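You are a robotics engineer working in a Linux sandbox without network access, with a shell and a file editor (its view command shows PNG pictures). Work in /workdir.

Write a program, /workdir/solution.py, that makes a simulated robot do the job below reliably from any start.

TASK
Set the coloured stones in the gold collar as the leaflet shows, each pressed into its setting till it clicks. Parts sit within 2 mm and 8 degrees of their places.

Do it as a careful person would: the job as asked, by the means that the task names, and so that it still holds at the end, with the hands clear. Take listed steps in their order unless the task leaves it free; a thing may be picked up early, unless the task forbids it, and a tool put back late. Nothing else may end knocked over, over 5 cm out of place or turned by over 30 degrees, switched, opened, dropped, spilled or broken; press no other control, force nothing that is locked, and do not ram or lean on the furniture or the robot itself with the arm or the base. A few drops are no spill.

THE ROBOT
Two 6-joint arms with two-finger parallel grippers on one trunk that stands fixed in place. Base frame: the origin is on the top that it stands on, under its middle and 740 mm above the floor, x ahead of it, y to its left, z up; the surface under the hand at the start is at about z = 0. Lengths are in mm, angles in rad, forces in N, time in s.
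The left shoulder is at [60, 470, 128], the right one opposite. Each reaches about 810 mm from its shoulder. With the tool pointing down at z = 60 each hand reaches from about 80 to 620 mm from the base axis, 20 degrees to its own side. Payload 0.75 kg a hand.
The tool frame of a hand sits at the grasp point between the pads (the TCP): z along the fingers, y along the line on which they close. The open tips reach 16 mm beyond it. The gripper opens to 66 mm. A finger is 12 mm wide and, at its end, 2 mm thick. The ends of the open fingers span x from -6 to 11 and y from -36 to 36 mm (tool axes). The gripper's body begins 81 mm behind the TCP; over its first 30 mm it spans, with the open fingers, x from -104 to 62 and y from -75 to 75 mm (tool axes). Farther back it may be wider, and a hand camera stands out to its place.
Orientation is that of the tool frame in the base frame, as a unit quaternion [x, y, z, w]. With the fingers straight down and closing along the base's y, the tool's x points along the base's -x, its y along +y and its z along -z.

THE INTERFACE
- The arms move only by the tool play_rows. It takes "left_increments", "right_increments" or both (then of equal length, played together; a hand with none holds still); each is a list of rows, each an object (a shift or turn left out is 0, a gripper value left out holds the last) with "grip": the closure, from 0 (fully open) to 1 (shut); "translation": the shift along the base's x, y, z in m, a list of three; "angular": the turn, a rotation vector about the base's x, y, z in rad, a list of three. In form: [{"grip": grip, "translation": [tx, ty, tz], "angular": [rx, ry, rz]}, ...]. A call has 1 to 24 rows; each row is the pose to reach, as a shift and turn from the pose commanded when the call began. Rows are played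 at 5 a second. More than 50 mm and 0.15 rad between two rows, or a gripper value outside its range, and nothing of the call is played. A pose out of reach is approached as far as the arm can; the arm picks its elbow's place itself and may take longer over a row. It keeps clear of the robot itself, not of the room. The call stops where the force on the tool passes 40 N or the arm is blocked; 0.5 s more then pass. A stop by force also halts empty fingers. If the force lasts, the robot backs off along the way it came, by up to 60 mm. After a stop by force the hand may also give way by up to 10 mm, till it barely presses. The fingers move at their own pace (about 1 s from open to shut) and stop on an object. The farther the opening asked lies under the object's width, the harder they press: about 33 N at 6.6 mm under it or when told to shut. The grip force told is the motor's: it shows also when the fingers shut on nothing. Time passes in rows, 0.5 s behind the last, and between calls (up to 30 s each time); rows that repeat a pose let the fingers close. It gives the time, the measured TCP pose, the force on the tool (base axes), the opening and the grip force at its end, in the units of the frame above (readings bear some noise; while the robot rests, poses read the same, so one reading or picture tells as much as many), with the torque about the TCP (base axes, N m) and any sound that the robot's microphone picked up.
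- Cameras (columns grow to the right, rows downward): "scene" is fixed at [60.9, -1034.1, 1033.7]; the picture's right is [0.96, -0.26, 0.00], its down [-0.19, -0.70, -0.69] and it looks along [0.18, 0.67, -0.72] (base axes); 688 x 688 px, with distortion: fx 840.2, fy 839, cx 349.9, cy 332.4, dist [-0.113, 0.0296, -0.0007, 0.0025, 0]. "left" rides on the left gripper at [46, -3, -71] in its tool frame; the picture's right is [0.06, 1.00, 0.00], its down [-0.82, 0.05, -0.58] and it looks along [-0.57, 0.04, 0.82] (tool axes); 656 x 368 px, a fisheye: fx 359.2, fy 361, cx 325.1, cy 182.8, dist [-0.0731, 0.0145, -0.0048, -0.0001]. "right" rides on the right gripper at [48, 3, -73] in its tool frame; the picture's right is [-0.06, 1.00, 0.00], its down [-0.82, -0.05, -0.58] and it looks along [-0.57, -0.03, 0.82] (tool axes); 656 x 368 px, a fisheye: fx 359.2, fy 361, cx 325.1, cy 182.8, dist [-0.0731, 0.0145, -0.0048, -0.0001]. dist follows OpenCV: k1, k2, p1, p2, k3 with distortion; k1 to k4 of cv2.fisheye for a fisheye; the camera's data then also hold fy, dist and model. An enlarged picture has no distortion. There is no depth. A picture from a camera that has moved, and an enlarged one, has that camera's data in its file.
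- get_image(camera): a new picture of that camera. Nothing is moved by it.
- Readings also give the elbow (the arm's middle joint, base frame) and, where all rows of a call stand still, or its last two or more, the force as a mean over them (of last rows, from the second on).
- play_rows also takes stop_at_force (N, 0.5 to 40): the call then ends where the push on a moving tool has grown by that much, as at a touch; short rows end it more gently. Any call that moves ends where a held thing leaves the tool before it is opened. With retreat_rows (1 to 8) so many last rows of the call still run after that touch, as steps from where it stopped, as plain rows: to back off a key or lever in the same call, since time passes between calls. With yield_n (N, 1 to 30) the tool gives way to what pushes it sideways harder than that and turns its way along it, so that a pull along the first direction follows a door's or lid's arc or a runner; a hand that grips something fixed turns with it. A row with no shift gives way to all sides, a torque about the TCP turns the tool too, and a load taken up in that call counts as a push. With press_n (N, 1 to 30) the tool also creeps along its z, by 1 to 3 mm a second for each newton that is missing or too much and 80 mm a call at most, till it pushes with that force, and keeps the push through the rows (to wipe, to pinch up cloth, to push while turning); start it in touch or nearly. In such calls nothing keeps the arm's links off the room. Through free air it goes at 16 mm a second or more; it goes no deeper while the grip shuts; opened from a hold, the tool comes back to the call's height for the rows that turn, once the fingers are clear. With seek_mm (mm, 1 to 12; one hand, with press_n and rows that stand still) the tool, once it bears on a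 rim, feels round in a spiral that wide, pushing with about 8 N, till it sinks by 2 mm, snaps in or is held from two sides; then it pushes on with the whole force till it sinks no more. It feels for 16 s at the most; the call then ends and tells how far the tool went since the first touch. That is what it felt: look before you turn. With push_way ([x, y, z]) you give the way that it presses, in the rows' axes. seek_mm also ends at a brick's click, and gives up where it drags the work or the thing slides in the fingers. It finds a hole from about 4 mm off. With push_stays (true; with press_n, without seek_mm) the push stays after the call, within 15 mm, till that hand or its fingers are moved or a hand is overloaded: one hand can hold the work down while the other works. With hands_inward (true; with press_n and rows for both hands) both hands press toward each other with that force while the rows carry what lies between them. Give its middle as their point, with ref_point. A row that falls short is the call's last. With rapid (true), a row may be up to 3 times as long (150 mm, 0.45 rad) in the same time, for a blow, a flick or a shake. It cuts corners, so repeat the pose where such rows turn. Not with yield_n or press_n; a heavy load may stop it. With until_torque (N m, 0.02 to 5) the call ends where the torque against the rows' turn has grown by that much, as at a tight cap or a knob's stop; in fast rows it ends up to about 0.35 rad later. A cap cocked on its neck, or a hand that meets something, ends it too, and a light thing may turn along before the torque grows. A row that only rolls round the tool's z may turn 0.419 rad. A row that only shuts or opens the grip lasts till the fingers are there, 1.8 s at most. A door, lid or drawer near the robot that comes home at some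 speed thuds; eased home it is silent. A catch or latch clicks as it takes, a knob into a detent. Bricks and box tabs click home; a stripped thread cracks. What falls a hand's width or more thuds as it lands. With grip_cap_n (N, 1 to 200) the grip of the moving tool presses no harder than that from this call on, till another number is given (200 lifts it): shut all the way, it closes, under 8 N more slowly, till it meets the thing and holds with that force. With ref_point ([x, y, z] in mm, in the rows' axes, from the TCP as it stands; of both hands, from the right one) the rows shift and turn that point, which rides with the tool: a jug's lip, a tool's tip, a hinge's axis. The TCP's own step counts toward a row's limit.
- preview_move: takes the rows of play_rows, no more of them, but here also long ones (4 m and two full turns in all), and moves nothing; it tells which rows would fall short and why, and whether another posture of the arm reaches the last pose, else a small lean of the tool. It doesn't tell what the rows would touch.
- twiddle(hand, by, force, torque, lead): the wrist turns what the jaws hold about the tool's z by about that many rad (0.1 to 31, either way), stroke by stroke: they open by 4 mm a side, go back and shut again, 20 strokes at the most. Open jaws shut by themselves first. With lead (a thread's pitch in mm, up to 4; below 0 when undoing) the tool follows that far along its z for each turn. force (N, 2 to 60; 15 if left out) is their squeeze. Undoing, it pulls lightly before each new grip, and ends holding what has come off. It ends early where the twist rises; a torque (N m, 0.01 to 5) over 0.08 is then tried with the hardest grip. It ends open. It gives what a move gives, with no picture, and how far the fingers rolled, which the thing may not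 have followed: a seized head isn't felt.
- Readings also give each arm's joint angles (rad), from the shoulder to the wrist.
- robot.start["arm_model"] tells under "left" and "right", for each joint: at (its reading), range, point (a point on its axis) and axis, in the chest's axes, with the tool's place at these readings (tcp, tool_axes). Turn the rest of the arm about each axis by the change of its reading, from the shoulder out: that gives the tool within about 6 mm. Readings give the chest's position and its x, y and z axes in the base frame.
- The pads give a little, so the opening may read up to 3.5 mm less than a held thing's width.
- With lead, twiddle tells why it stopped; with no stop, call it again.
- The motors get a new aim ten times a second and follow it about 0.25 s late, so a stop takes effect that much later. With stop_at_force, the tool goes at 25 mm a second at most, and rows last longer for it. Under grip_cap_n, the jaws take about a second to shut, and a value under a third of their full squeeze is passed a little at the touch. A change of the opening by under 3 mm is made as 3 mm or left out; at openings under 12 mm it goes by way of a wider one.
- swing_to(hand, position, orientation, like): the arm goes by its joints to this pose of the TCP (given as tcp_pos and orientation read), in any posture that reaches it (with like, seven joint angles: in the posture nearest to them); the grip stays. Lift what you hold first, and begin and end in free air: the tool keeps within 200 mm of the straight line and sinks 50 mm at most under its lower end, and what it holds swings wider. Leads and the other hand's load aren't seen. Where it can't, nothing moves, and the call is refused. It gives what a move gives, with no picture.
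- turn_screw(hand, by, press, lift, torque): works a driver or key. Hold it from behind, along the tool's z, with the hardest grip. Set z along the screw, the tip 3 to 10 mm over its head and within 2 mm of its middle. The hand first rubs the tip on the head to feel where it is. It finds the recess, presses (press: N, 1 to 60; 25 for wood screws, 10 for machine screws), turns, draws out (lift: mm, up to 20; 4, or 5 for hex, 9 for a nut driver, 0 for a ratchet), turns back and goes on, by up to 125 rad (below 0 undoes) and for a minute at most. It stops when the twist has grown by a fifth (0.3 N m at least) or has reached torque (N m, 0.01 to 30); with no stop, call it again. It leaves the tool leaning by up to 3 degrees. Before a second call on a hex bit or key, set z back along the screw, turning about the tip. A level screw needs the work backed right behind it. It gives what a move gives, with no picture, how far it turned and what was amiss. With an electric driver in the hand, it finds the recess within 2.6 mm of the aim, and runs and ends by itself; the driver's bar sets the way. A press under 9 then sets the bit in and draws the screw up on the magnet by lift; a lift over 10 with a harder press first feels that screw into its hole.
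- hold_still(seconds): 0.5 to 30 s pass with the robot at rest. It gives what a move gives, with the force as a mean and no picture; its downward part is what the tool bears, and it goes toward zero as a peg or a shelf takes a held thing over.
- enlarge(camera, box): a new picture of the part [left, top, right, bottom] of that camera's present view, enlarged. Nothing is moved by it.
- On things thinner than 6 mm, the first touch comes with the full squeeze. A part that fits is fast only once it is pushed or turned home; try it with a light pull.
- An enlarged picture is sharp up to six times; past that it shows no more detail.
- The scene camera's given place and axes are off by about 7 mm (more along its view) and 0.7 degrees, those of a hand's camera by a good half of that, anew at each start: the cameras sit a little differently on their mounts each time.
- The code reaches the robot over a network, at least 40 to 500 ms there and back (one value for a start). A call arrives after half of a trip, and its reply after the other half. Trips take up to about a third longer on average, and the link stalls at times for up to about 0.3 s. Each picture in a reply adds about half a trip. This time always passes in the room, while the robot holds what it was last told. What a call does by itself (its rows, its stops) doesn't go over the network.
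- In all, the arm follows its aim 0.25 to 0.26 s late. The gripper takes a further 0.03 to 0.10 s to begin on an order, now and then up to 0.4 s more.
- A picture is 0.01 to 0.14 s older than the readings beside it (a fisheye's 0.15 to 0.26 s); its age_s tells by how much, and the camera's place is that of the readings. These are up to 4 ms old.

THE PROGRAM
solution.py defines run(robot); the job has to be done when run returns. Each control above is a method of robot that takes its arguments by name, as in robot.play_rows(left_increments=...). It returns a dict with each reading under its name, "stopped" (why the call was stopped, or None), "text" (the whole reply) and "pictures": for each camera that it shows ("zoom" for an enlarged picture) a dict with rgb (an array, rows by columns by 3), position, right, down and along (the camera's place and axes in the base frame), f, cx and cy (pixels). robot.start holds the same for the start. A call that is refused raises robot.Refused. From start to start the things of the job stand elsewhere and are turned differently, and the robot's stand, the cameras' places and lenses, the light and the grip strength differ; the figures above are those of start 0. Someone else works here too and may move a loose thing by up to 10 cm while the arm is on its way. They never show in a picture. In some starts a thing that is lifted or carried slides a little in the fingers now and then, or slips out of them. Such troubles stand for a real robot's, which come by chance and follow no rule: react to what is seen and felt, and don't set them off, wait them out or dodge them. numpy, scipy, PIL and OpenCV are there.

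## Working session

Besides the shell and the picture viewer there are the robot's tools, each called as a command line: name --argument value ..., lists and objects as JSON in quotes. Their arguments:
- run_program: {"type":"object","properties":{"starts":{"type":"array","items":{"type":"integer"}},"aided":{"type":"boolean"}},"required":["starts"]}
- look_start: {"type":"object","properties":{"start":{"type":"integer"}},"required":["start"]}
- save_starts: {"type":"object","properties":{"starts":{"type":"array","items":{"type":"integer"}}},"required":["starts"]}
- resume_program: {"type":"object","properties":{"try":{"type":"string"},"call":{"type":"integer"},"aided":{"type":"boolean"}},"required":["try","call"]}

Start 0 reads:
time: 0.0
left_tcp_pos: [396.5, 469.4, 250.6]
left_orientation: [0.0, 1.0, 0.001, -0.005]
left_contact_force: [-0.3, -0.8, -0.1]
left_ft_torque: [-0.03, 0.03, -0.02]
left_opening: 66.0
left_grasp_force: 0.0
left_joint angles: [0.003, -0.068, 0.0, 1.576, -0.002, 1.646, 0.002]
left_elbow: [98.9, 470.0, 430.9]
right_tcp_pos: [336.3, -447.0, 256.0]
right_orientation: [0.0, 1.0, -0.002, -0.003]
right_contact_force: [0.5, -0.5, -0.1]
right_ft_torque: [0.02, 0.01, 0.01]
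right_opening: 66.0
right_grasp_force: 0.1
right_joint angles: [0.086, -0.264, 0.0, 1.759, -0.002, 1.653, 0.084]
right_elbow: [40.1, -471.9, 432.9]
chest position: [-0.0, -0.2, 128.0]
chest axes: [[1.0, 0.0, 0.0], [0.0, 1.0, 0.0], [0.0, 0.0, 1.0]]
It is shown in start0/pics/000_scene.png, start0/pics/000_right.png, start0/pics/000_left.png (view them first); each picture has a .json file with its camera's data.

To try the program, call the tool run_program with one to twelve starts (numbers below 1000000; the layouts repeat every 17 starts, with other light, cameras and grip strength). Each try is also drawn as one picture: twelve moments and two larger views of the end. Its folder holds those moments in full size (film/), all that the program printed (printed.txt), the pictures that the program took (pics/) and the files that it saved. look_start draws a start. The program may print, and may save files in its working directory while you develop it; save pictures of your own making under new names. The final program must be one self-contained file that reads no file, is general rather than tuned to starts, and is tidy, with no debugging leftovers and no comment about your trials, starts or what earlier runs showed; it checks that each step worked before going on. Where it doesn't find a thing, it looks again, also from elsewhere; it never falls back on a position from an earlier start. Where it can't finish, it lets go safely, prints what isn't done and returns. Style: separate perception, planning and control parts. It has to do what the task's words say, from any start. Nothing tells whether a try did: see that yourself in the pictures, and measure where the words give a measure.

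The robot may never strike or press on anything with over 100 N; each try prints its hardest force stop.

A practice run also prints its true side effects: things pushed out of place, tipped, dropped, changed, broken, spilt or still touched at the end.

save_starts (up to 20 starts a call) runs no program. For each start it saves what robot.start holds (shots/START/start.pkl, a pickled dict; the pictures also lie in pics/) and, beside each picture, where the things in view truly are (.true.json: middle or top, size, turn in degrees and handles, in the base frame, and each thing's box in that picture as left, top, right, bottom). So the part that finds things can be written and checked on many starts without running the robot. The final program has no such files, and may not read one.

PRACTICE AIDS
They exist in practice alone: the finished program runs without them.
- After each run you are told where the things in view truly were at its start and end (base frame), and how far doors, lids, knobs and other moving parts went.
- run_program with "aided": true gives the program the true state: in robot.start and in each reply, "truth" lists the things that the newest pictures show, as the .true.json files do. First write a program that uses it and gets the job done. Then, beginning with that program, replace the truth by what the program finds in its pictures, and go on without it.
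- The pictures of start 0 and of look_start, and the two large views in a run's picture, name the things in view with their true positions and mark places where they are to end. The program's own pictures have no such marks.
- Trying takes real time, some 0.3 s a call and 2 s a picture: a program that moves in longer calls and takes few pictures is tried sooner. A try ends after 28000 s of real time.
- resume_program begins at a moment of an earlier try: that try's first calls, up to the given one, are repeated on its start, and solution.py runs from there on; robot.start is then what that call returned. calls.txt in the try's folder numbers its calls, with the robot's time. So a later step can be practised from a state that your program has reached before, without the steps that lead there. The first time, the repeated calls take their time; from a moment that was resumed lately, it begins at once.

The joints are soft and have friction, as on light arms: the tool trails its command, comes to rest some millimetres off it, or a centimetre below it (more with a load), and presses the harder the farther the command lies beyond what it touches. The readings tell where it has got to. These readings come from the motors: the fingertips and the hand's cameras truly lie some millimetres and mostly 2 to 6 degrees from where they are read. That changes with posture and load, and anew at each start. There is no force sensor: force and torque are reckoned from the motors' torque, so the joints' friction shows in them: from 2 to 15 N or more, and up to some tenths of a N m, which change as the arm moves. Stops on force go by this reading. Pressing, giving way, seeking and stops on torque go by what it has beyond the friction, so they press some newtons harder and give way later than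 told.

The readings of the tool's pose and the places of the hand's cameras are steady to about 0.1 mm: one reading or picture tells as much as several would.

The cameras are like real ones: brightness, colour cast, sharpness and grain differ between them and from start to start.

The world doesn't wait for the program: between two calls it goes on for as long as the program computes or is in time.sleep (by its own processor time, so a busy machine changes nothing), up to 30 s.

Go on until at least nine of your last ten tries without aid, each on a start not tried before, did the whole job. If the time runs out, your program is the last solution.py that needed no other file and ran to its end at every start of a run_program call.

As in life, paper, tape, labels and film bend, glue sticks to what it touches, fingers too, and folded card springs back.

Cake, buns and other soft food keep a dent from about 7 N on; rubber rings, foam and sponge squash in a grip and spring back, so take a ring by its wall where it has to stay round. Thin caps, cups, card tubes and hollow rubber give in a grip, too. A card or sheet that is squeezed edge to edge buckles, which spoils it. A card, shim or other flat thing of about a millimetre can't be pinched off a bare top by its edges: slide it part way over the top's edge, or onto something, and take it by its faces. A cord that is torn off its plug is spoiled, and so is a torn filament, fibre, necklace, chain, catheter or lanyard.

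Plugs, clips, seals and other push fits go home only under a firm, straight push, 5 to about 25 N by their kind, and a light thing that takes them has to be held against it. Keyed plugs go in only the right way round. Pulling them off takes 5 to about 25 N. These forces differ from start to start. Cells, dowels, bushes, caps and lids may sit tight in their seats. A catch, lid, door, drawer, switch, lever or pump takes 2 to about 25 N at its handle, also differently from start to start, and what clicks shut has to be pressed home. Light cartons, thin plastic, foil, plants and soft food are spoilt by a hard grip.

```bash
cd /workdir; ls -laR . | head -50; cat start0/pics/*.json; nproc; python3 -V
```

```text
.:
total 16
drwxr-xr-x  4 agent agent 4096 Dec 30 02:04 .
drwxr-xr-x 22 root  root  4096 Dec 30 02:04 ..
drwxr-xr-x  2 agent agent 4096 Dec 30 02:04 pics
drwxr-xr-x  3 agent agent 4096 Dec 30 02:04 start0

./pics:
total 8
drwxr-xr-x 2 agent agent 4096 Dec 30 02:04 .
drwxr-xr-x 4 agent agent 4096 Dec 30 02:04 ..

./start0:
total 12
drwxr-xr-x 3 agent agent 4096 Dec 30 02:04 .
drwxr-xr-x 4 agent agent 4096 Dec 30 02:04 ..
drwxr-xr-x 2 agent agent 4096 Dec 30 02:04 pics

./start0/pics:
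total 1260
drwxr-xr-x 2 agent agent   4096 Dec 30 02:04 .
drwxr-xr-x 3 agent agent   4096 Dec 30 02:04 ..
-rw-r--r-- 1 agent agent    272 Jan  1  1970 000_left.json
-rw-r--r-- 1 agent agent 283115 Jan  1  1970 000_left.png
-rw-r--r-- 1 agent agent    275 Jan  1  1970 000_right.json
-rw-r--r-- 1 agent agent 295604 Jan  1  1970 000_right.png
-rw-r--r-- 1 agent agent    274 Jan  1  1970 000_scene.json
-rw-r--r-- 1 agent agent 682499 Jan  1  1970 000_scene.png
{"position": [351.3, 465.8, 322.1], "right": [-0.0608, 0.9982, 0.004], "down": [0.8221, 0.0477, 0.5674], "along": [0.5661, 0.0377, -0.8235], "f": 359.2, "cx": 325.1, "cy": 182.8, "fy": 361.0, "dist": [-0.0731, 0.0145, -0.0048, -0.0001], "model": "fisheye", "age_s": 0.218}{"position": [289.5, -444.4, 329.6], "right": [0.0589, 0.9982, -0.0018], "down": [0.8199, -0.0474, 0.5707], "along": [0.5695, -0.035, -0.8212], "f": 359.2, "cx": 325.1, "cy": 182.8, "fy": 361.0, "dist": [-0.0731, 0.0145, -0.0048, -0.0001], "model": "fisheye", "age_s": 0.238}{"position": [60.9, -1034.1, 1033.7], "right": [0.9646, -0.2638, 0.0], "down": [-0.1909, -0.698, -0.6902], "along": [0.1821, 0.6657, -0.7236], "f": 840.2, "cx": 349.9, "cy": 332.4, "fy": 839.0, "dist": [-0.113, 0.0296, -0.0007, 0.0025, 0], "model": "radial", "age_s": 0.083}2
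Python 3.13.15
```

View /workdir/start0/pics/000_scene.png

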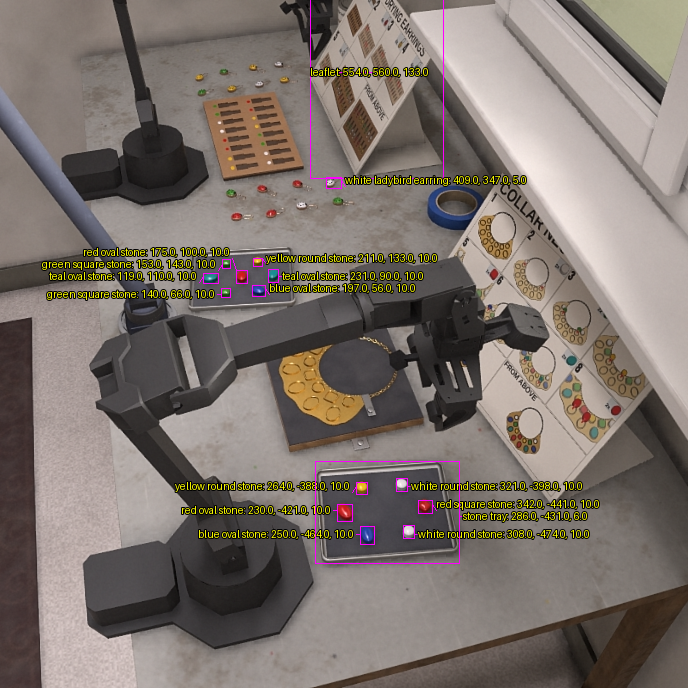

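View /workdir/start0/pics/000_right.png

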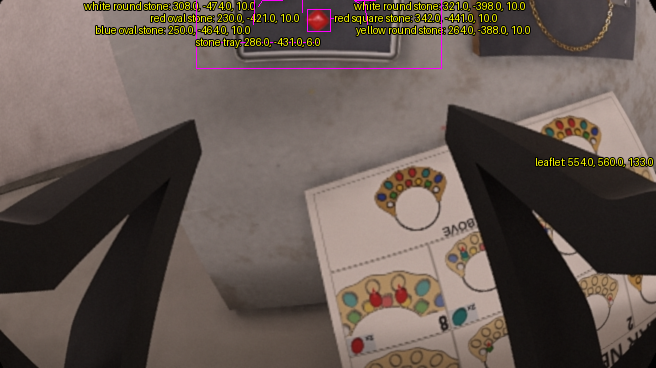

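View /workdir/start0/pics/000_left.png

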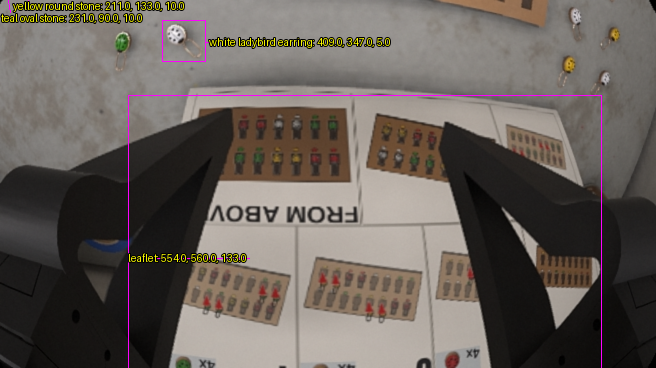

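save_starts --starts '[0,1,2,3,4,5,6,7,8,9,10,11,12,13,14,15,16]'

```text
shots/0: start.pkl, pics/000_scene.true.json, pics/000_right.true.json, pics/000_left.true.json
shots/1: start.pkl, pics/000_scene.true.json, pics/000_right.true.json, pics/000_left.true.json
shots/2: start.pkl, pics/000_scene.true.json, pics/000_right.true.json, pics/000_left.true.json
shots/3: start.pkl, pics/000_scene.true.json, pics/000_right.true.json, pics/000_left.true.json
shots/4: start.pkl, pics/000_scene.true.json, pics/000_right.true.json, pics/000_left.true.json
shots/5: start.pkl, pics/000_scene.true.json, pics/000_right.true.json, pics/000_left.true.json
shots/6: start.pkl, pics/000_scene.true.json, pics/000_right.true.json, pics/000_left.true.json
shots/7: start.pkl, pics/000_scene.true.json, pics/000_right.true.json, pics/000_left.true.json
shots/8: start.pkl, pics/000_scene.true.json, pics/000_right.true.json, pics/000_left.true.json
shots/9: start.pkl, pics/000_scene.true.json, pics/000_right.true.json, pics/000_left.true.json
shots/10: start.pkl, pics/000_scene.true.json, pics/000_right.true.json, pics/000_left.true.json
shots/11: start.pkl, pics/000_scene.true.json, pics/000_right.true.json, pics/000_left.true.json
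shots/12: start.pkl, pics/000_scene.true.json, pics/000_right.true.json, pics/000_left.true.json
shots/13: start.pkl, pics/000_scene.true.json, pics/000_right.true.json, pics/000_left.true.json
shots/14: start.pkl, pics/000_scene.true.json, pics/000_right.true.json, pics/000_left.true.json
shots/15: start.pkl, pics/000_scene.true.json, pics/000_right.true.json, pics/000_left.true.json
shots/16: start.pkl, pics/000_scene.true.json, pics/000_right.true.json, pics/000_left.true.json
```

```bash
cd /workdir; ls shots/0 shots/0/pics; cat shots/0/pics/000_scene.true.json; echo; python3 -c "
import pickle
d=pickle.load(open('shots/0/start.pkl','rb'))
for k,v in d.items():
    if k=='pictures':
        for c,p in v.items(): print(c,{a:(b if a!='rgb' else b.shape) for a,b in p.items()})
    else: print(k,':',v)
"; pip list 2>/dev/null
```

```text
shots/0:
pics
start.pkl

shots/0/pics:
000_left.json
000_left.png
000_left.true.json
000_right.json
000_right.png
000_right.true.json
000_scene.json
000_scene.png
000_scene.true.json
{"time_s": 0.0, "things": [{"name": "white round stone", "centre": [321.0, -398.0, 10.0], "size": [16.0, 16.0, 12.0], "yaw": -91.0, "tilt": 0, "foot_top_z": [4.0, 16.0], "box": [396, 478, 407, 491]}, {"name": "green square stone", "centre": [153.0, 143.0, 10.0], "size": [16.0, 16.0, 12.0], "yaw": 80.0, "tilt": 0, "foot_top_z": [4.0, 16.0], "box": [222, 259, 230, 268]}, {"name": "yellow round stone", "centre": [211.0, 133.0, 10.0], "size": [16.0, 16.0, 12.0], "yaw": 17.0, "tilt": 0, "foot_top_z": [4.0, 16.0], "box": [253, 258, 262, 266]}, {"name": "red square stone", "centre": [342.0, -441.0, 10.0], "size": [16.0, 16.0, 12.0], "yaw": -58.0, "tilt": 0, "foot_top_z": [4.0, 16.0], "box": [418, 500, 432, 513]}, {"name": "yellow round stone", "centre": [264.0, -388.0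, 10.0], "size": [16.0, 16.0, 12.0], "yaw": -22.0, "tilt": 0, "foot_top_z": [4.0, 16.0], "box": [356, 482, 367, 494]}, {"name": "green square stone", "centre": [140.0, 66.0, 10.0], "size": [16.0, 16.0, 12.0], "yaw": 75.0, "tilt": 0, "foot_top_z": [4.0, 16.0], "box": [221, 288, 230, 297]}, {"name": "white round stone", "centre": [308.0, -474.0, 10.0], "size": [16.0, 16.0, 12.0], "yaw": 62.0, "tilt": 0, "foot_top_z": [4.0, 16.0], "box": [403, 525, 414, 538]}, {"name": "blue oval stone", "centre": [197.0, 56.0, 10.0], "size": [18.0, 25.0, 12.0], "yaw": 52.0, "tilt": 0, "foot_top_z": [4.0, 16.0], "box": [252, 285, 265, 296]}, {"name": "teal oval stone", "centre": [231.0, 90.0, 10.0], "size": [18.0, 25.0, 12.0], "yaw": -29.0, "tilt": 0, "foot_top_z": [4.0, 16.0], "box": [268, 269, 278, 282]}, {"name": "red oval stone", "centre": [175.0, 100.0, 10.0], "size": [18.0, 25.0, 12.0], "yaw": -11.0, "tilt": 0, "foot_top_z": [4.0, 16.0], "box": [236, 270, 247, 283]}, {"name": "red oval stone", "centre": [230.0, -421.0, 10.0], "size": [18.0, 25.0, 12.0], "yaw": 22.0, "tilt": 0, "foot_top_z": [4.0, 16.0], "box": [337, 504, 352, 521]}, {"name": "teal oval stone", "centre": [119.0, 110.0, 10.0], "size": [18.0, 25.0, 12.0], "yaw": -89.0, "tilt": 0, "foot_top_z": [4.0, 16.0], "box": [203, 273, 218, 283]}, {"name": "blue oval stone", "centre": [250.0, -464.0, 10.0], "size": [18.0, 25.0, 12.0], "yaw": 0.0, "tilt": 0, "foot_top_z": [4.0, 16.0], "box": [360, 526, 374, 544]}, {"name": "leaflet", "centre": [554.0, 560.0, 133.0], "size": [420.0, 193.0, 265.0], "yaw": -90.0, "tilt": 0, "foot_top_z": [0.0, 265.0], "box": [310, -32, 443, 178]}, {"name": "stone tray", "centre": [286.0, -431.0, 6.0], "size": [150.0, 190.0, 11.0], "yaw": -100.0, "tilt": 0, "foot_top_z": [0.0, 11.0], "box": [315, 461, 459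, 563]}, {"name": "white ladybird earring", "centre": [409.0, 347.0, 5.0], "size": [18.0, 44.0, 10.0], "yaw": -48.0, "tilt": 0, "foot_top_z": [0.0, 10.0], "box": [326, 177, 341, 188]}]}
stopped : None
text : time: 0.0
left_tcp_pos: [396.5, 469.4, 250.6]
left_orientation: [0.0, 1.0, 0.001, -0.005]
left_contact_force: [-0.3, -0.8, -0.1]
left_ft_torque: [-0.03, 0.03, -0.02]
left_opening: 66.0
left_grasp_force: 0.0
left_joint angles: [0.003, -0.068, 0.0, 1.576, -0.002, 1.646, 0.002]
left_elbow: [98.9, 470.0, 430.9]
right_tcp_pos: [336.3, -447.0, 256.0]
right_orientation: [0.0, 1.0, -0.002, -0.003]
right_contact_force: [0.5, -0.5, -0.1]
right_ft_torque: [0.02, 0.01, 0.01]
right_opening: 66.0
right_grasp_force: 0.1
right_joint angles: [0.086, -0.264, 0.0, 1.759, -0.002, 1.653, 0.084]
right_elbow: [40.1, -471.9, 432.9]
chest position: [-0.0, -0.2, 128.0]
chest axes: [[1.0, 0.0, 0.0], [0.0, 1.0, 0.0], [0.0, 0.0, 1.0]]
time : 0.0
left_tcp_pos : [396.5, 469.4, 250.6]
left_orientation : [0.0, 1.0, 0.001, -0.005]
left_contact_force : [-0.3, -0.8, -0.1]
left_ft_torque : [-0.03, 0.03, -0.02]
left_opening : 66.0
left_grasp_force : 0.0
left_joint angles : [0.003, -0.068, 0.0, 1.576, -0.002, 1.646, 0.002]
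left_elbow : [98.9, 470.0, 430.9]
right_tcp_pos : [336.3, -447.0, 256.0]
right_orientation : [0.0, 1.0, -0.002, -0.003]
right_contact_force : [0.5, -0.5, -0.1]
right_ft_torque : [0.02, 0.01, 0.01]
right_opening : 66.0
right_grasp_force : 0.1
right_joint angles : [0.086, -0.264, 0.0, 1.759, -0.002, 1.653, 0.084]
right_elbow : [40.1, -471.9, 432.9]
chest position : [-0.0, -0.2, 128.0]
chest axes : [[1.0, 0.0, 0.0], [0.0, 1.0, 0.0], [0.0, 0.0, 1.0]]
scene {'position': array([   60.9, -1034.1,  1033.7]), 'right': array([ 0.9646, -0.2638,  0.    ]), 'down': array([-0.1909, -0.698 , -0.6902]), 'along': array([ 0.1821,  0.6657, -0.7236]), 'f': 840.2, 'cx': 349.9, 'cy': 332.4, 'fy': 839.0, 'dist': array([-0.113 ,  0.0296, -0.0007,  0.0025,  0.    ]), 'model': 'radial', 'age_s': 0.083, 'rgb': (688, 688, 3)}
right {'position': array([ 289.5, -444.4,  329.6]), 'right': array([ 0.0589,  0.9982, -0.0018]), 'down': array([ 0.8199, -0.0474,  0.5707]), 'along': array([ 0.5695, -0.035 , -0.8212]), 'f': 359.2, 'cx': 325.1, 'cy': 182.8, 'fy': 361.0, 'dist': array([-0.0731,  0.0145, -0.0048, -0.0001]), 'model': 'fisheye', 'age_s': 0.238, 'rgb': (368, 656, 3)}
left {'position': array([351.3, 465.8, 322.1]), 'right': array([-0.0608,  0.9982,  0.004 ]), 'down': array([0.8221, 0.0477, 0.5674]), 'along': array([ 0.5661,  0.0377, -0.8235]), 'f': 359.2, 'cx': 325.1, 'cy': 182.8, 'fy': 361.0, 'dist': array([-0.0731,  0.0145, -0.0048, -0.0001]), 'model': 'fisheye', 'age_s': 0.218, 'rgb': (368, 656, 3)}
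arm_model : {'left': {'at': [0.00262, -0.06824, 0.0, 1.57533, -0.00227, 1.6455, 0.00227], 'range': [[-3.05433, 3.05433], [-1.81514, 1.22173], [0.0, 0.0], [0.03491, 3.10669], [-3.05433, 3.05433], [-1.8326, 2.19911], [-3.05433, 3.05433]], 'point': [[60.0, 470.0, -48.0], [60.0, 470.0, 0.0], [60.0, 470.0, 0.0], [98.9, 469.9, 303.4], [298.5, 469.4, 316.1], [398.3, 469.1, 322.5], [397.2, 469.3, 217.7]], 'axis': [[0.0, 0.0, -1.0], [0.0027, 1.0, 0.0], [0.0, 0.0, 0.0], [0.0027, 1.0, 0.0], [-0.998, 0.0027, -0.0636], [0.0026, 1.0, 0.0022], [0.011, -0.0022, 0.9999]], 'slides': [False, False, False, False, False, False, False], 'tcp': [396.2, 469.5, 122.8], 'tool_axes': [[-0.9999, -0.0006, 0.0102], [-0.0006, 1.0, 0.0022], [-0.0102, 0.0022, -0.9999]]}, 'right': {'at': [0.08482, -0.26267, 0.0, 1.75842, -0.00209, 1.653, 0.08325], 'range': [[-3.05433, 3.05433], [-1.81514, 1.22173], [0.0, 0.0], [0.03491, 3.10669], [-3.05433, 3.05433], [-1.8326, 2.19911], [-3.05433, 3.05433]], 'point': [[60.0, -470.0, -48.0], [60.0, -470.0, 0.0], [60.0, -470.0, 0.0], [39.7, -471.7, 305.2], [238.4, -454.8, 320.2], [337.7, -446.4, 327.7], [337.0, -446.6, 223.0]], 'axis': [[0.0, 0.0, 1.0], [-0.0848, 0.9964, 0.0], [0.0, 0.0, 0.0], [-0.0848, 0.9964, 0.0], [0.9936, 0.0846, 0.075], [-0.0846, 0.9964, -0.0021], [-0.007, -0.0027, -1.0]], 'slides': [False, False, False, False, False, False, False], 'tcp': [336.4, -446.9, 128.0], 'tool_axes': [[-1.0, -0.0006, 0.0062], [-0.0007, 1.0, -0.0027], [-0.0062, -0.0027, -1.0]]}}
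```

```bash
cd /workdir; mkdir -p tmp; python3 -c "
from PIL import Image, ImageDraw
for part,(a,b) in enumerate([(0,6),(6,12),(12,17)]):
    W=Image.new('RGB',(688*3,688*2))
    for i,s in enumerate(range(a,b)):
        im=Image.open(f'shots/{s}/pics/000_scene.png').convert('RGB')
        ImageDraw.Draw(im).text((5,5),str(s),fill=(255,255,0))
        W.paste(im,(688*(i%3),688*(i//3)))
    W.save(f'tmp/m{part}.png')
"
```

```text
(no output)
```

View /workdir/tmp/m0.png

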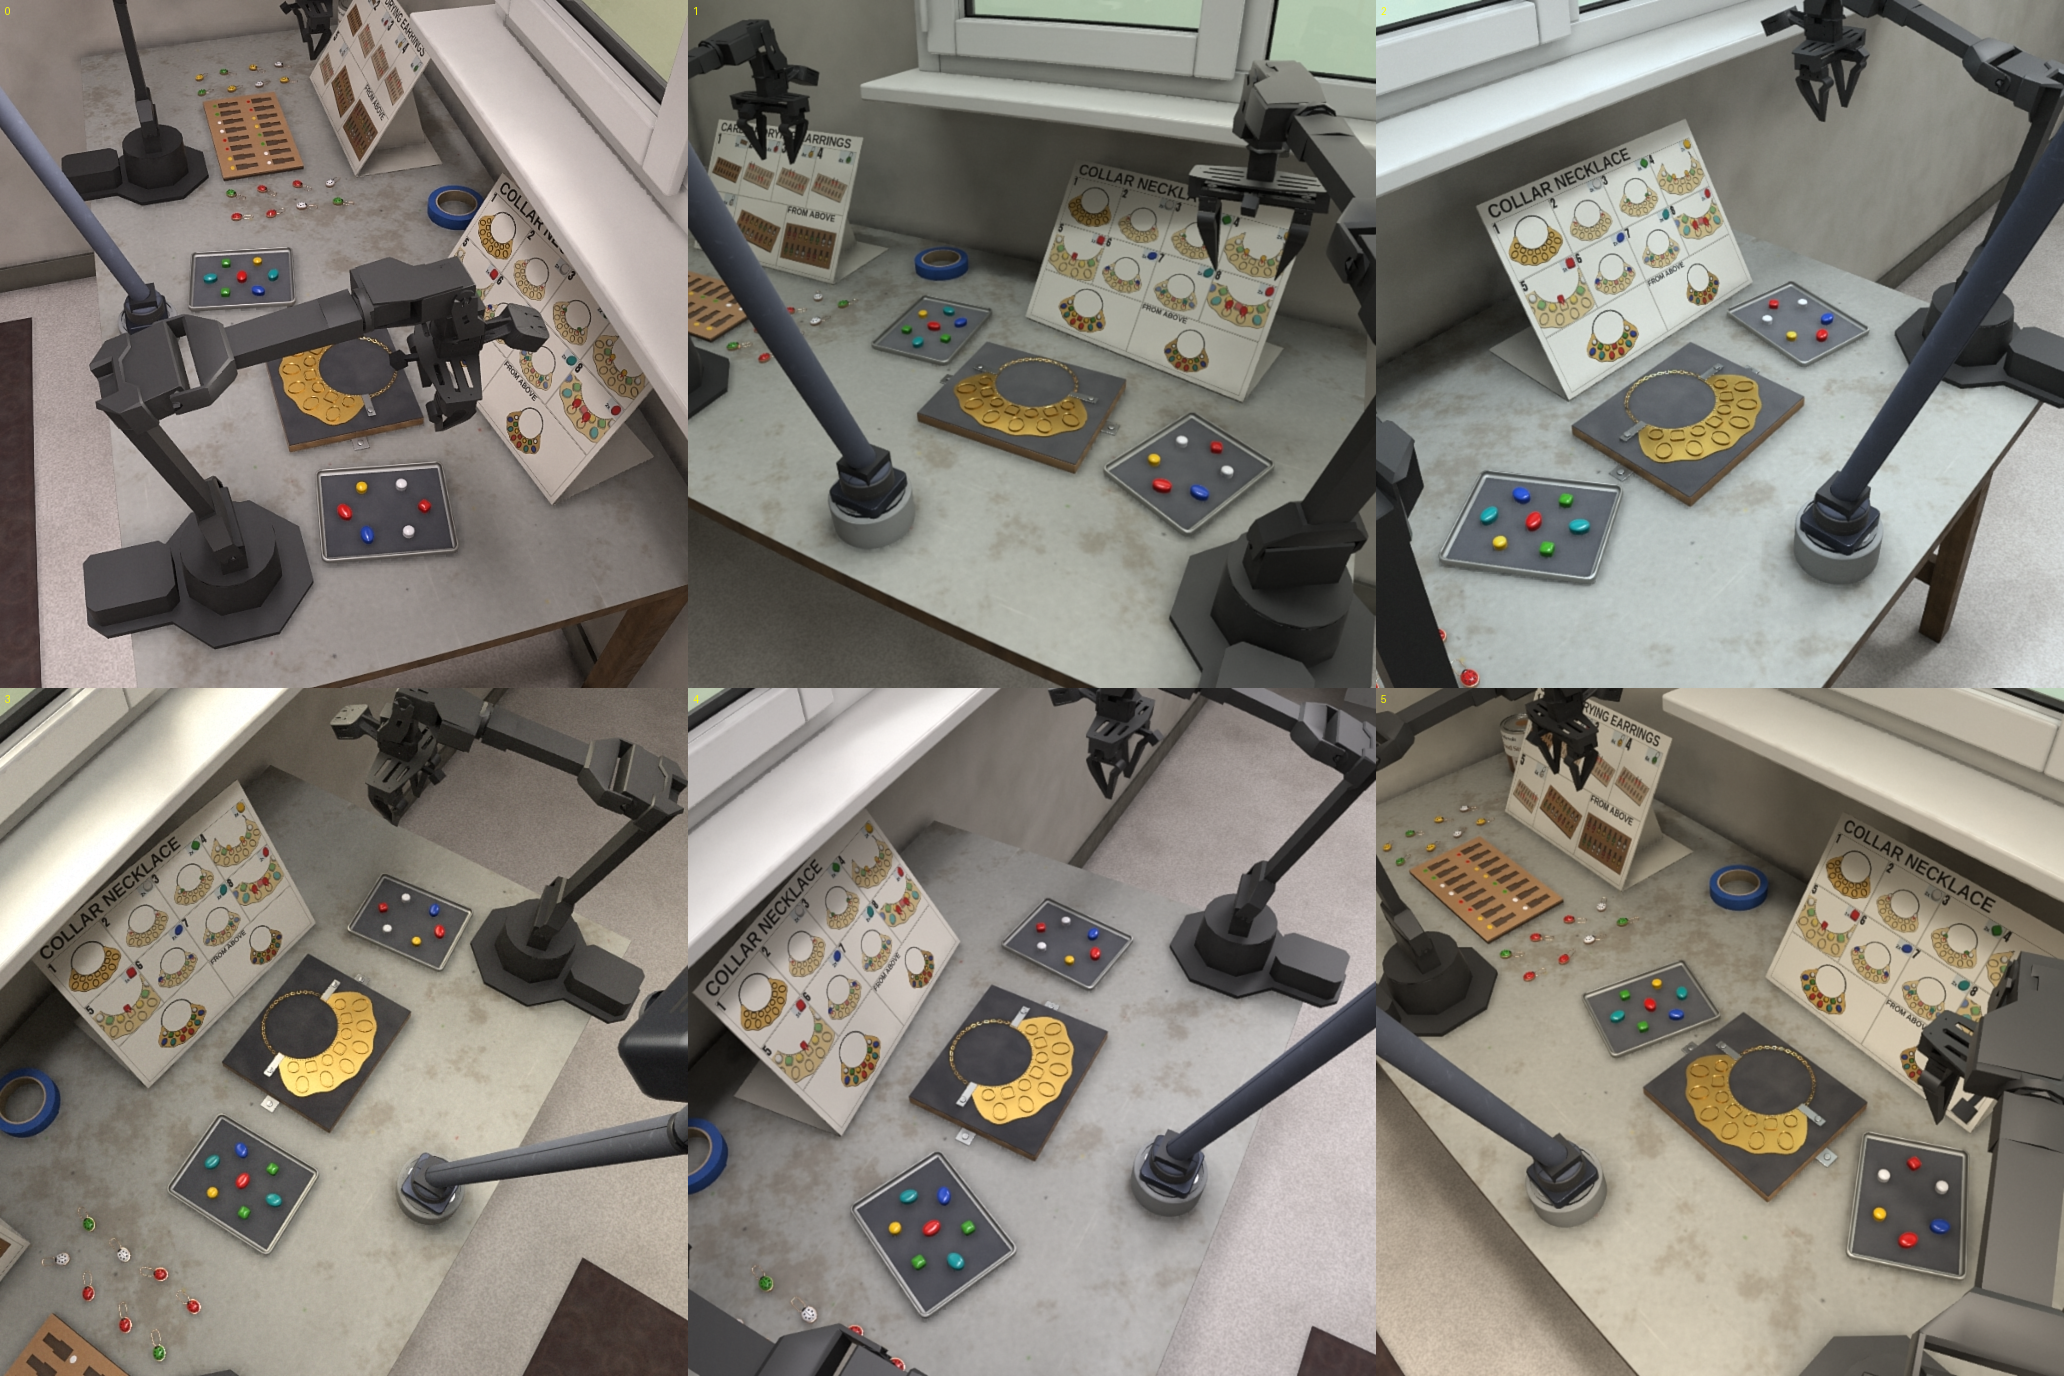

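View /workdir/tmp/m1.png

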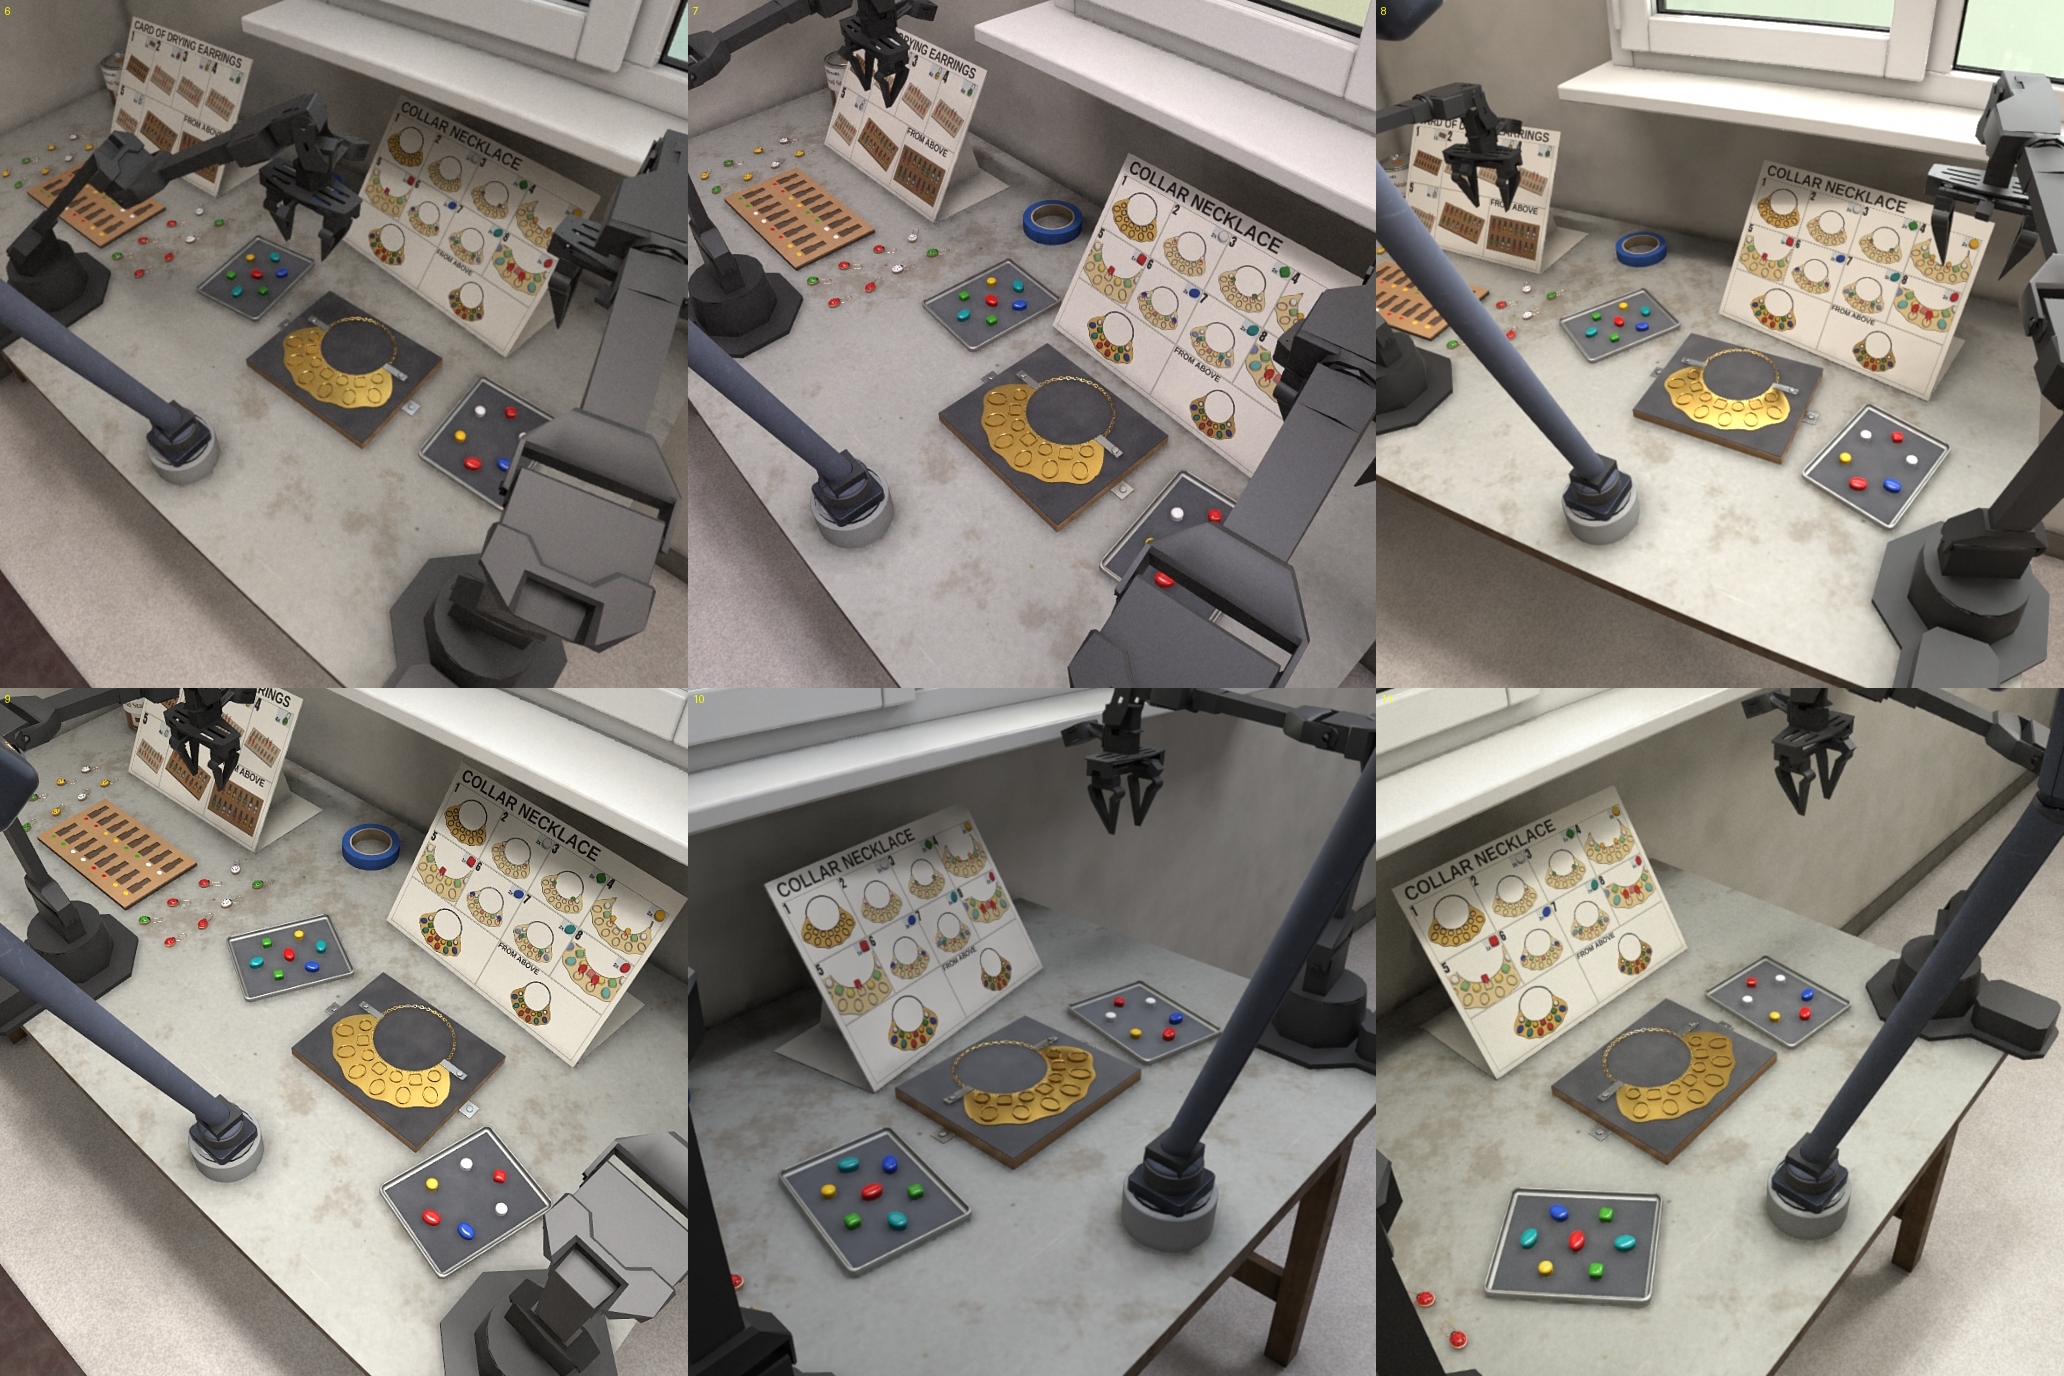

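View /workdir/tmp/m2.png

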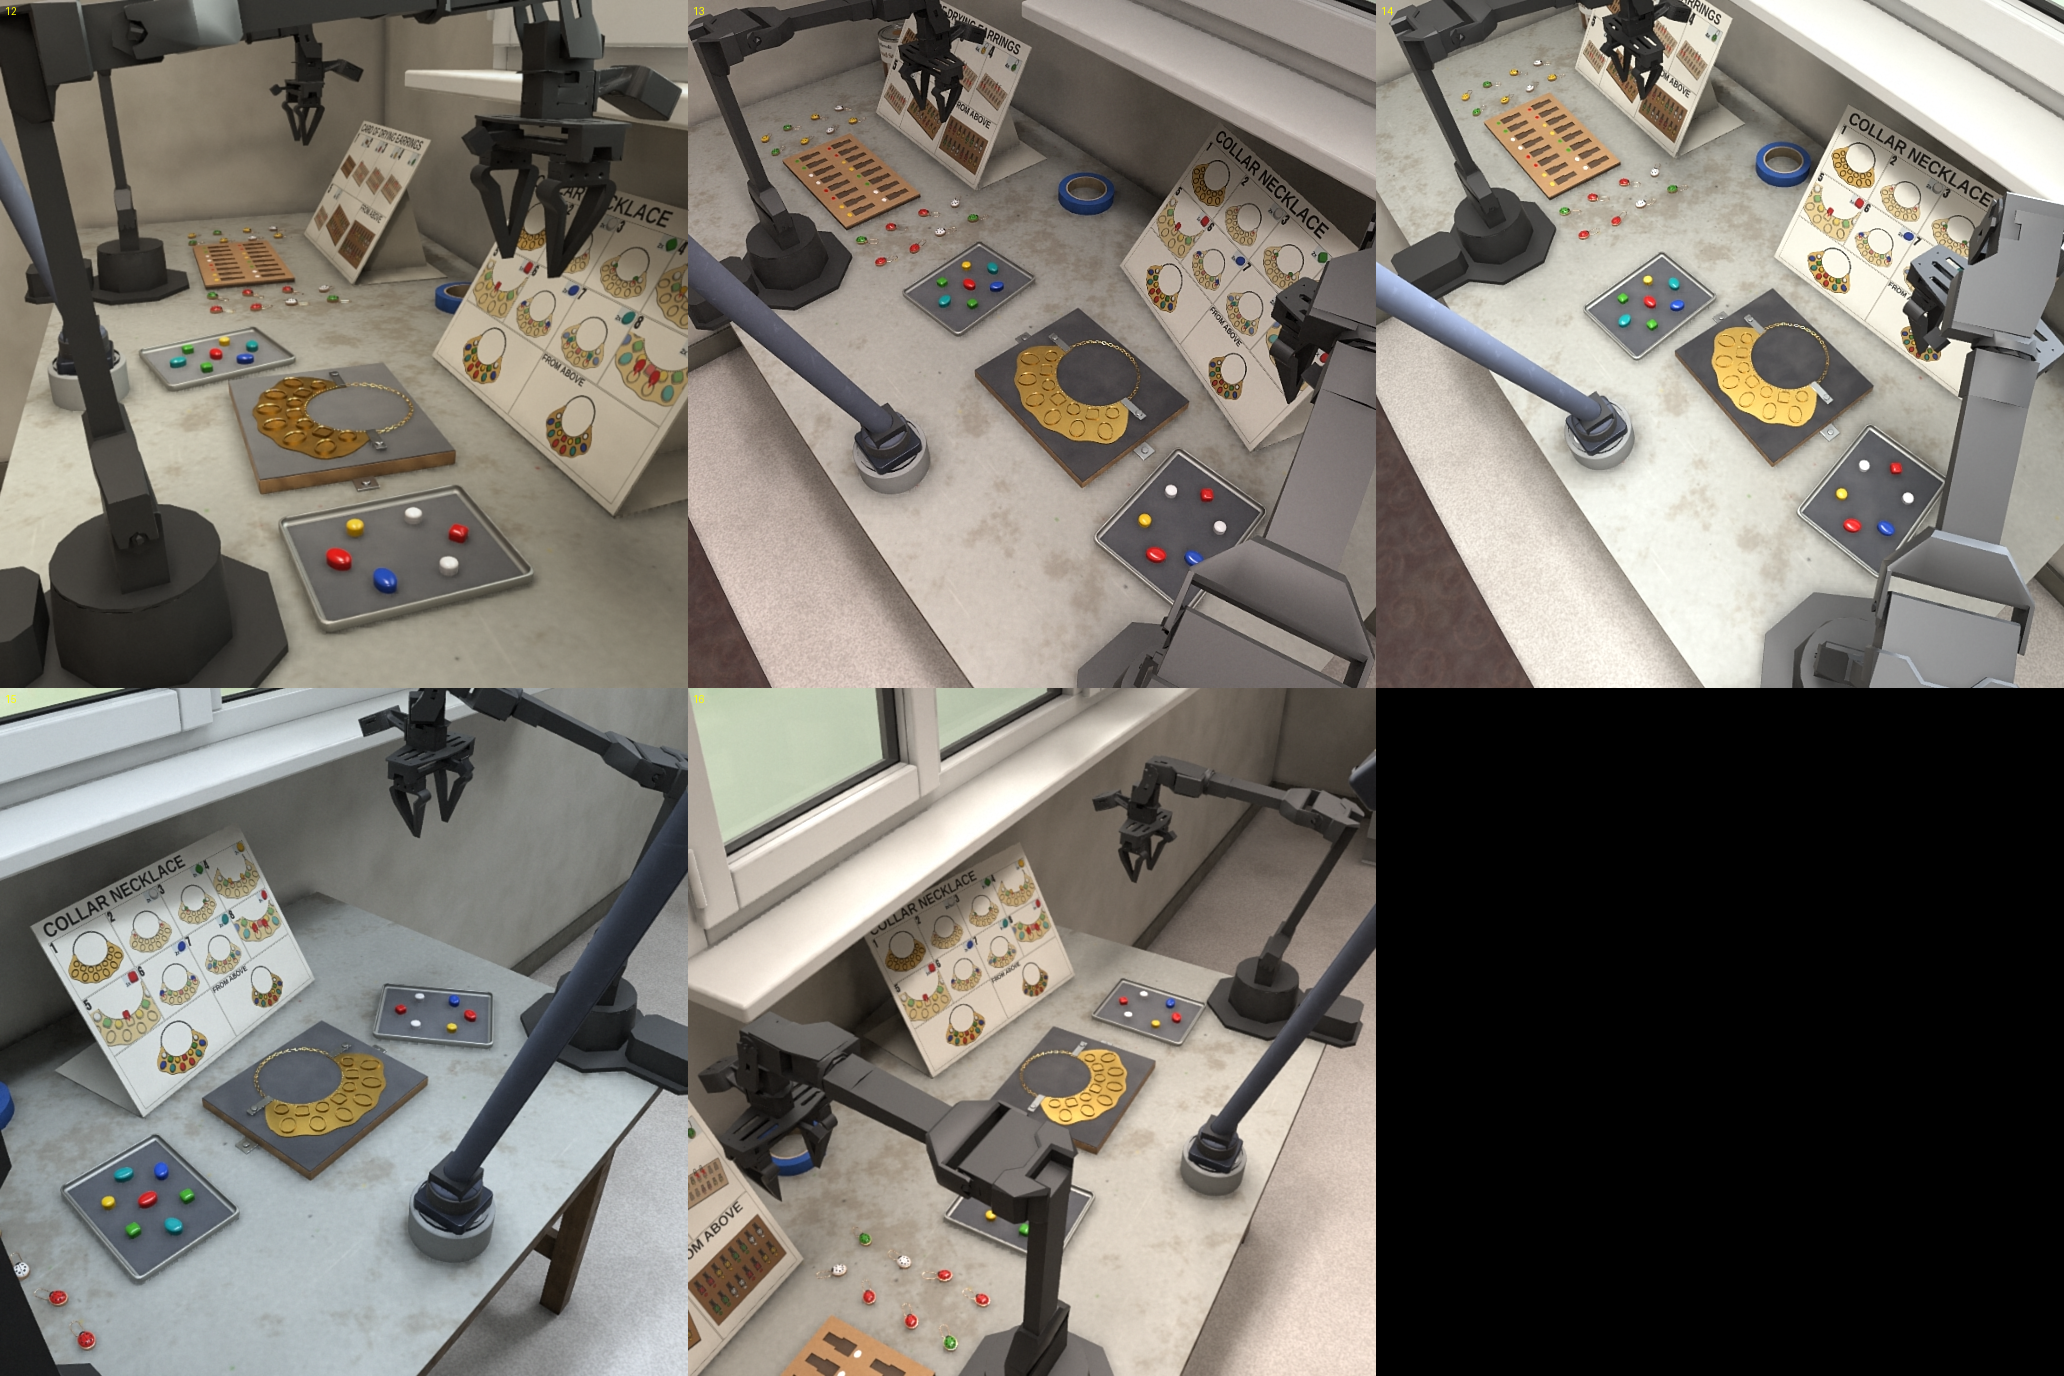

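```bash
cd /workdir; python3 -c "
import json,pickle,numpy as np
for s in range(17):
    T={}
    for c in ['scene','left','right']:
        for t in json.load(open(f'shots/{s}/pics/000_{c}.true.json'))['things']:
            T[(t['name'],tuple(t['centre']))]=t
    d=pickle.load(open(f'shots/{s}/start.pkl','rb'))
    print(s,'L',d['left_tcp_pos'],'R',d['right_tcp_pos'],'chest',d['chest position'],'cam',d['pictures']['scene']['position'],d['pictures']['scene']['f'], 'sh',d['arm_model']['right']['point'][1],d['arm_model']['left']['point'][1])
    for k,t in T.items():
        if 'stone tray' in k[0] or ('stone' not in k[0] and 'earring' not in k[0]): print('    ',t['name'],t['centre'],t['size'],t['yaw'],{a:b for a,b in t.items() if a not in ('name','centre','size','yaw','box','tilt','foot_top_z')})
"
```

```text
0 L [396.5, 469.4, 250.6] R [336.3, -447.0, 256.0] chest [-0.0, -0.2, 128.0] cam [   60.9 -1034.1  1033.7] 840.2 sh [60.0, -470.0, 0.0] [60.0, 470.0, 0.0]
     leaflet [554.0, 560.0, 133.0] [420.0, 193.0, 265.0] -90.0 {}
     stone tray [286.0, -431.0, 6.0] [150.0, 190.0, 11.0] -100.0 {}
1 L [397.1, 469.6, 290.9] R [296.2, -344.6, 295.7] chest [0.1, -0.2, 127.8] cam [-408.8 -407.1  618.6] 645.1 sh [60.0, -470.0, 0.0] [60.0, 470.0, 0.0]
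     stone tray [249.0, -332.0, 6.0] [150.0, 190.0, 11.0] -115.0 {}
2 L [395.4, 469.6, 204.7] R [341.1, -476.6, 326.3] chest [-0.2, 0.0, 128.1] cam [-283.9  565.8  752.2] 827.2 sh [60.0, -470.0, 0.0] [60.0, 470.0, 0.0]
3 L [396.5, 469.6, 271.8] R [314.3, -415.8, 278.3] chest [0.0, 0.1, 128.2] cam [ -30.2  265.2 1063.5] 699.2 sh [60.0, -470.0, 0.0] [60.0, 470.0, 0.0]
     stone tray [276.0, -410.0, 6.0] [150.0, 190.0, 11.0] -85.0 {}
     leaflet [554.0, 610.0, 133.0] [420.0, 193.0, 265.0] -90.0 {}
4 L [395.7, 470.7, 204.4] R [289.3, -425.9, 309.2] chest [-0.2, -0.1, 128.0] cam [-51.4 477.9 929. ] 729.4 sh [60.0, -470.0, 0.0] [60.0, 470.0, 0.0]
5 L [396.6, 469.6, 271.3] R [259.7, -369.9, 276.6] chest [-0.1, 0.1, 128.0] cam [-164.1 -456.1  842.8] 692.3 sh [60.0, -470.0, 0.0] [60.0, 470.0, 0.0]
     stone tray [309.0, -330.0, 6.0] [150.0, 190.0, 11.0] -59.0 {}
6 L [289.6, -0.7, 222.5] R [293.0, -404.8, 324.4] chest [-0.0, 0.0, 128.0] cam [-179.  -451.5  774.7] 585.4 sh [60.0, -470.0, 0.0] [60.0, 470.0, 0.0]
     stone tray [338.0, 195.0, 6.0] [150.0, 190.0, 11.0] -83.0 {}
     stone tray [315.0, -335.0, 6.0] [150.0, 190.0, 11.0] -89.0 {}
     leaflet [592.0, -76.0, 133.0] [420.0, 193.0, 265.0] -98.0 {}
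7 L [396.7, 469.5, 291.3] R [296.4, -427.5, 295.0] chest [0.0, 0.0, 128.0] cam [-155.8 -541.   817.5] 738.5 sh [60.0, -470.0, 0.0] [60.0, 470.0, 0.0]
8 L [395.7, 469.8, 204.2] R [312.2, -379.7, 323.3] chest [0.0, -0.1, 128.2] cam [-382.  -358.7  714. ] 618.0 sh [60.0, -470.0, 0.0] [60.0, 470.0, 0.0]
9 L [395.7, 469.5, 204.7] R [324.5, -499.0, 342.9] chest [0.1, -0.1, 128.0] cam [-234.2 -451.5  922.3] 732.3 sh [60.0, -470.0, 0.0] [60.0, 470.0, 0.0]
10 L [396.9, 470.6, 259.7] R [390.9, -417.9, 262.9] chest [-0.0, 0.2, 128.1] cam [-340.4  585.   644.4] 840.2 sh [60.0, -470.0, 0.0] [60.0, 470.0, 0.0]
11 L [395.8, 469.9, 204.9] R [263.4, -386.8, 321.7] chest [-0.0, 0.1, 128.1] cam [-277.1  537.7  790.6] 803.7 sh [60.0, -470.0, 0.0] [60.0, 470.0, 0.0]
12 L [396.7, 469.7, 270.8] R [382.9, -430.7, 275.8] chest [-0.0, -0.1, 128.1] cam [  96.3 -933.   405.1] 745.4 sh [60.0, -470.0, 0.0] [60.0, 470.0, 0.0]
     leaflet [554.0, 560.0, 133.0] [420.0, 193.0, 265.0] -90.0 {}
     stone tray [281.0, -424.0, 6.0] [150.0, 190.0, 11.0] -88.0 {}
13 L [396.0, 470.4, 205.5] R [269.4, -394.9, 319.1] chest [-0.1, 0.1, 127.8] cam [-140.9 -495.   788.4] 647.6 sh [60.0, -470.0, 0.0] [60.0, 470.0, 0.0]
14 L [396.0, 469.8, 204.6] R [278.6, -312.7, 355.9] chest [0.1, 0.0, 128.0] cam [-105.  -424.4  894.6] 629.7 sh [60.0, -470.0, 0.0] [60.0, 470.0, 0.0]
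15 L [395.8, 470.7, 204.3] R [282.4, -309.4, 348.4] chest [-0.1, -0.0, 127.9] cam [-303.3  522.1  731.8] 766.6 sh [60.0, -470.0, 0.0] [60.0, 470.0, 0.0]
16 L [396.2, 469.2, 247.3] R [334.8, -453.0, 252.0] chest [-0.1, 0.1, 128.1] cam [-172.7  912.6  996.5] 834.2 sh [60.0, -470.0, 0.0] [60.0, 470.0, 0.0]
```

look_start --start 3

```text
time: 0.0
left_tcp_pos: [396.5, 469.6, 271.8]
left_orientation: [-0.001, 1.0, 0.001, -0.005]
left_contact_force: [0.3, 0.4, 0.0]
left_ft_torque: [-0.02, -0.02, 0.0]
left_opening: 66.0
left_grasp_force: 0.0
left_joint angles: [0.002, -0.059, 0.0, 1.494, -0.002, 1.719, 0.002]
left_elbow: [101.9, 470.1, 431.1]
right_tcp_pos: [314.3, -415.8, 278.3]
right_orientation: [-0.001, 1.0, 0.0, -0.003]
right_contact_force: [-0.3, -0.4, 0.2]
right_ft_torque: [-0.01, -0.01, 0.0]
right_opening: 66.0
right_grasp_force: 0.1
right_joint angles: [0.209, -0.309, 0.0, 1.726, 0.002, 1.733, 0.208]
right_elbow: [25.9, -477.1, 431.9]
chest position: [0.0, 0.1, 128.2]
chest axes: [[1.0, 0.0, 0.0], [0.0, 1.0, 0.0], [0.0, 0.0, 1.0]]
pictures: runs/002_start3/pics/000_scene.png, runs/002_start3/pics/000_right.png, runs/002_start3/pics/000_left.png
```

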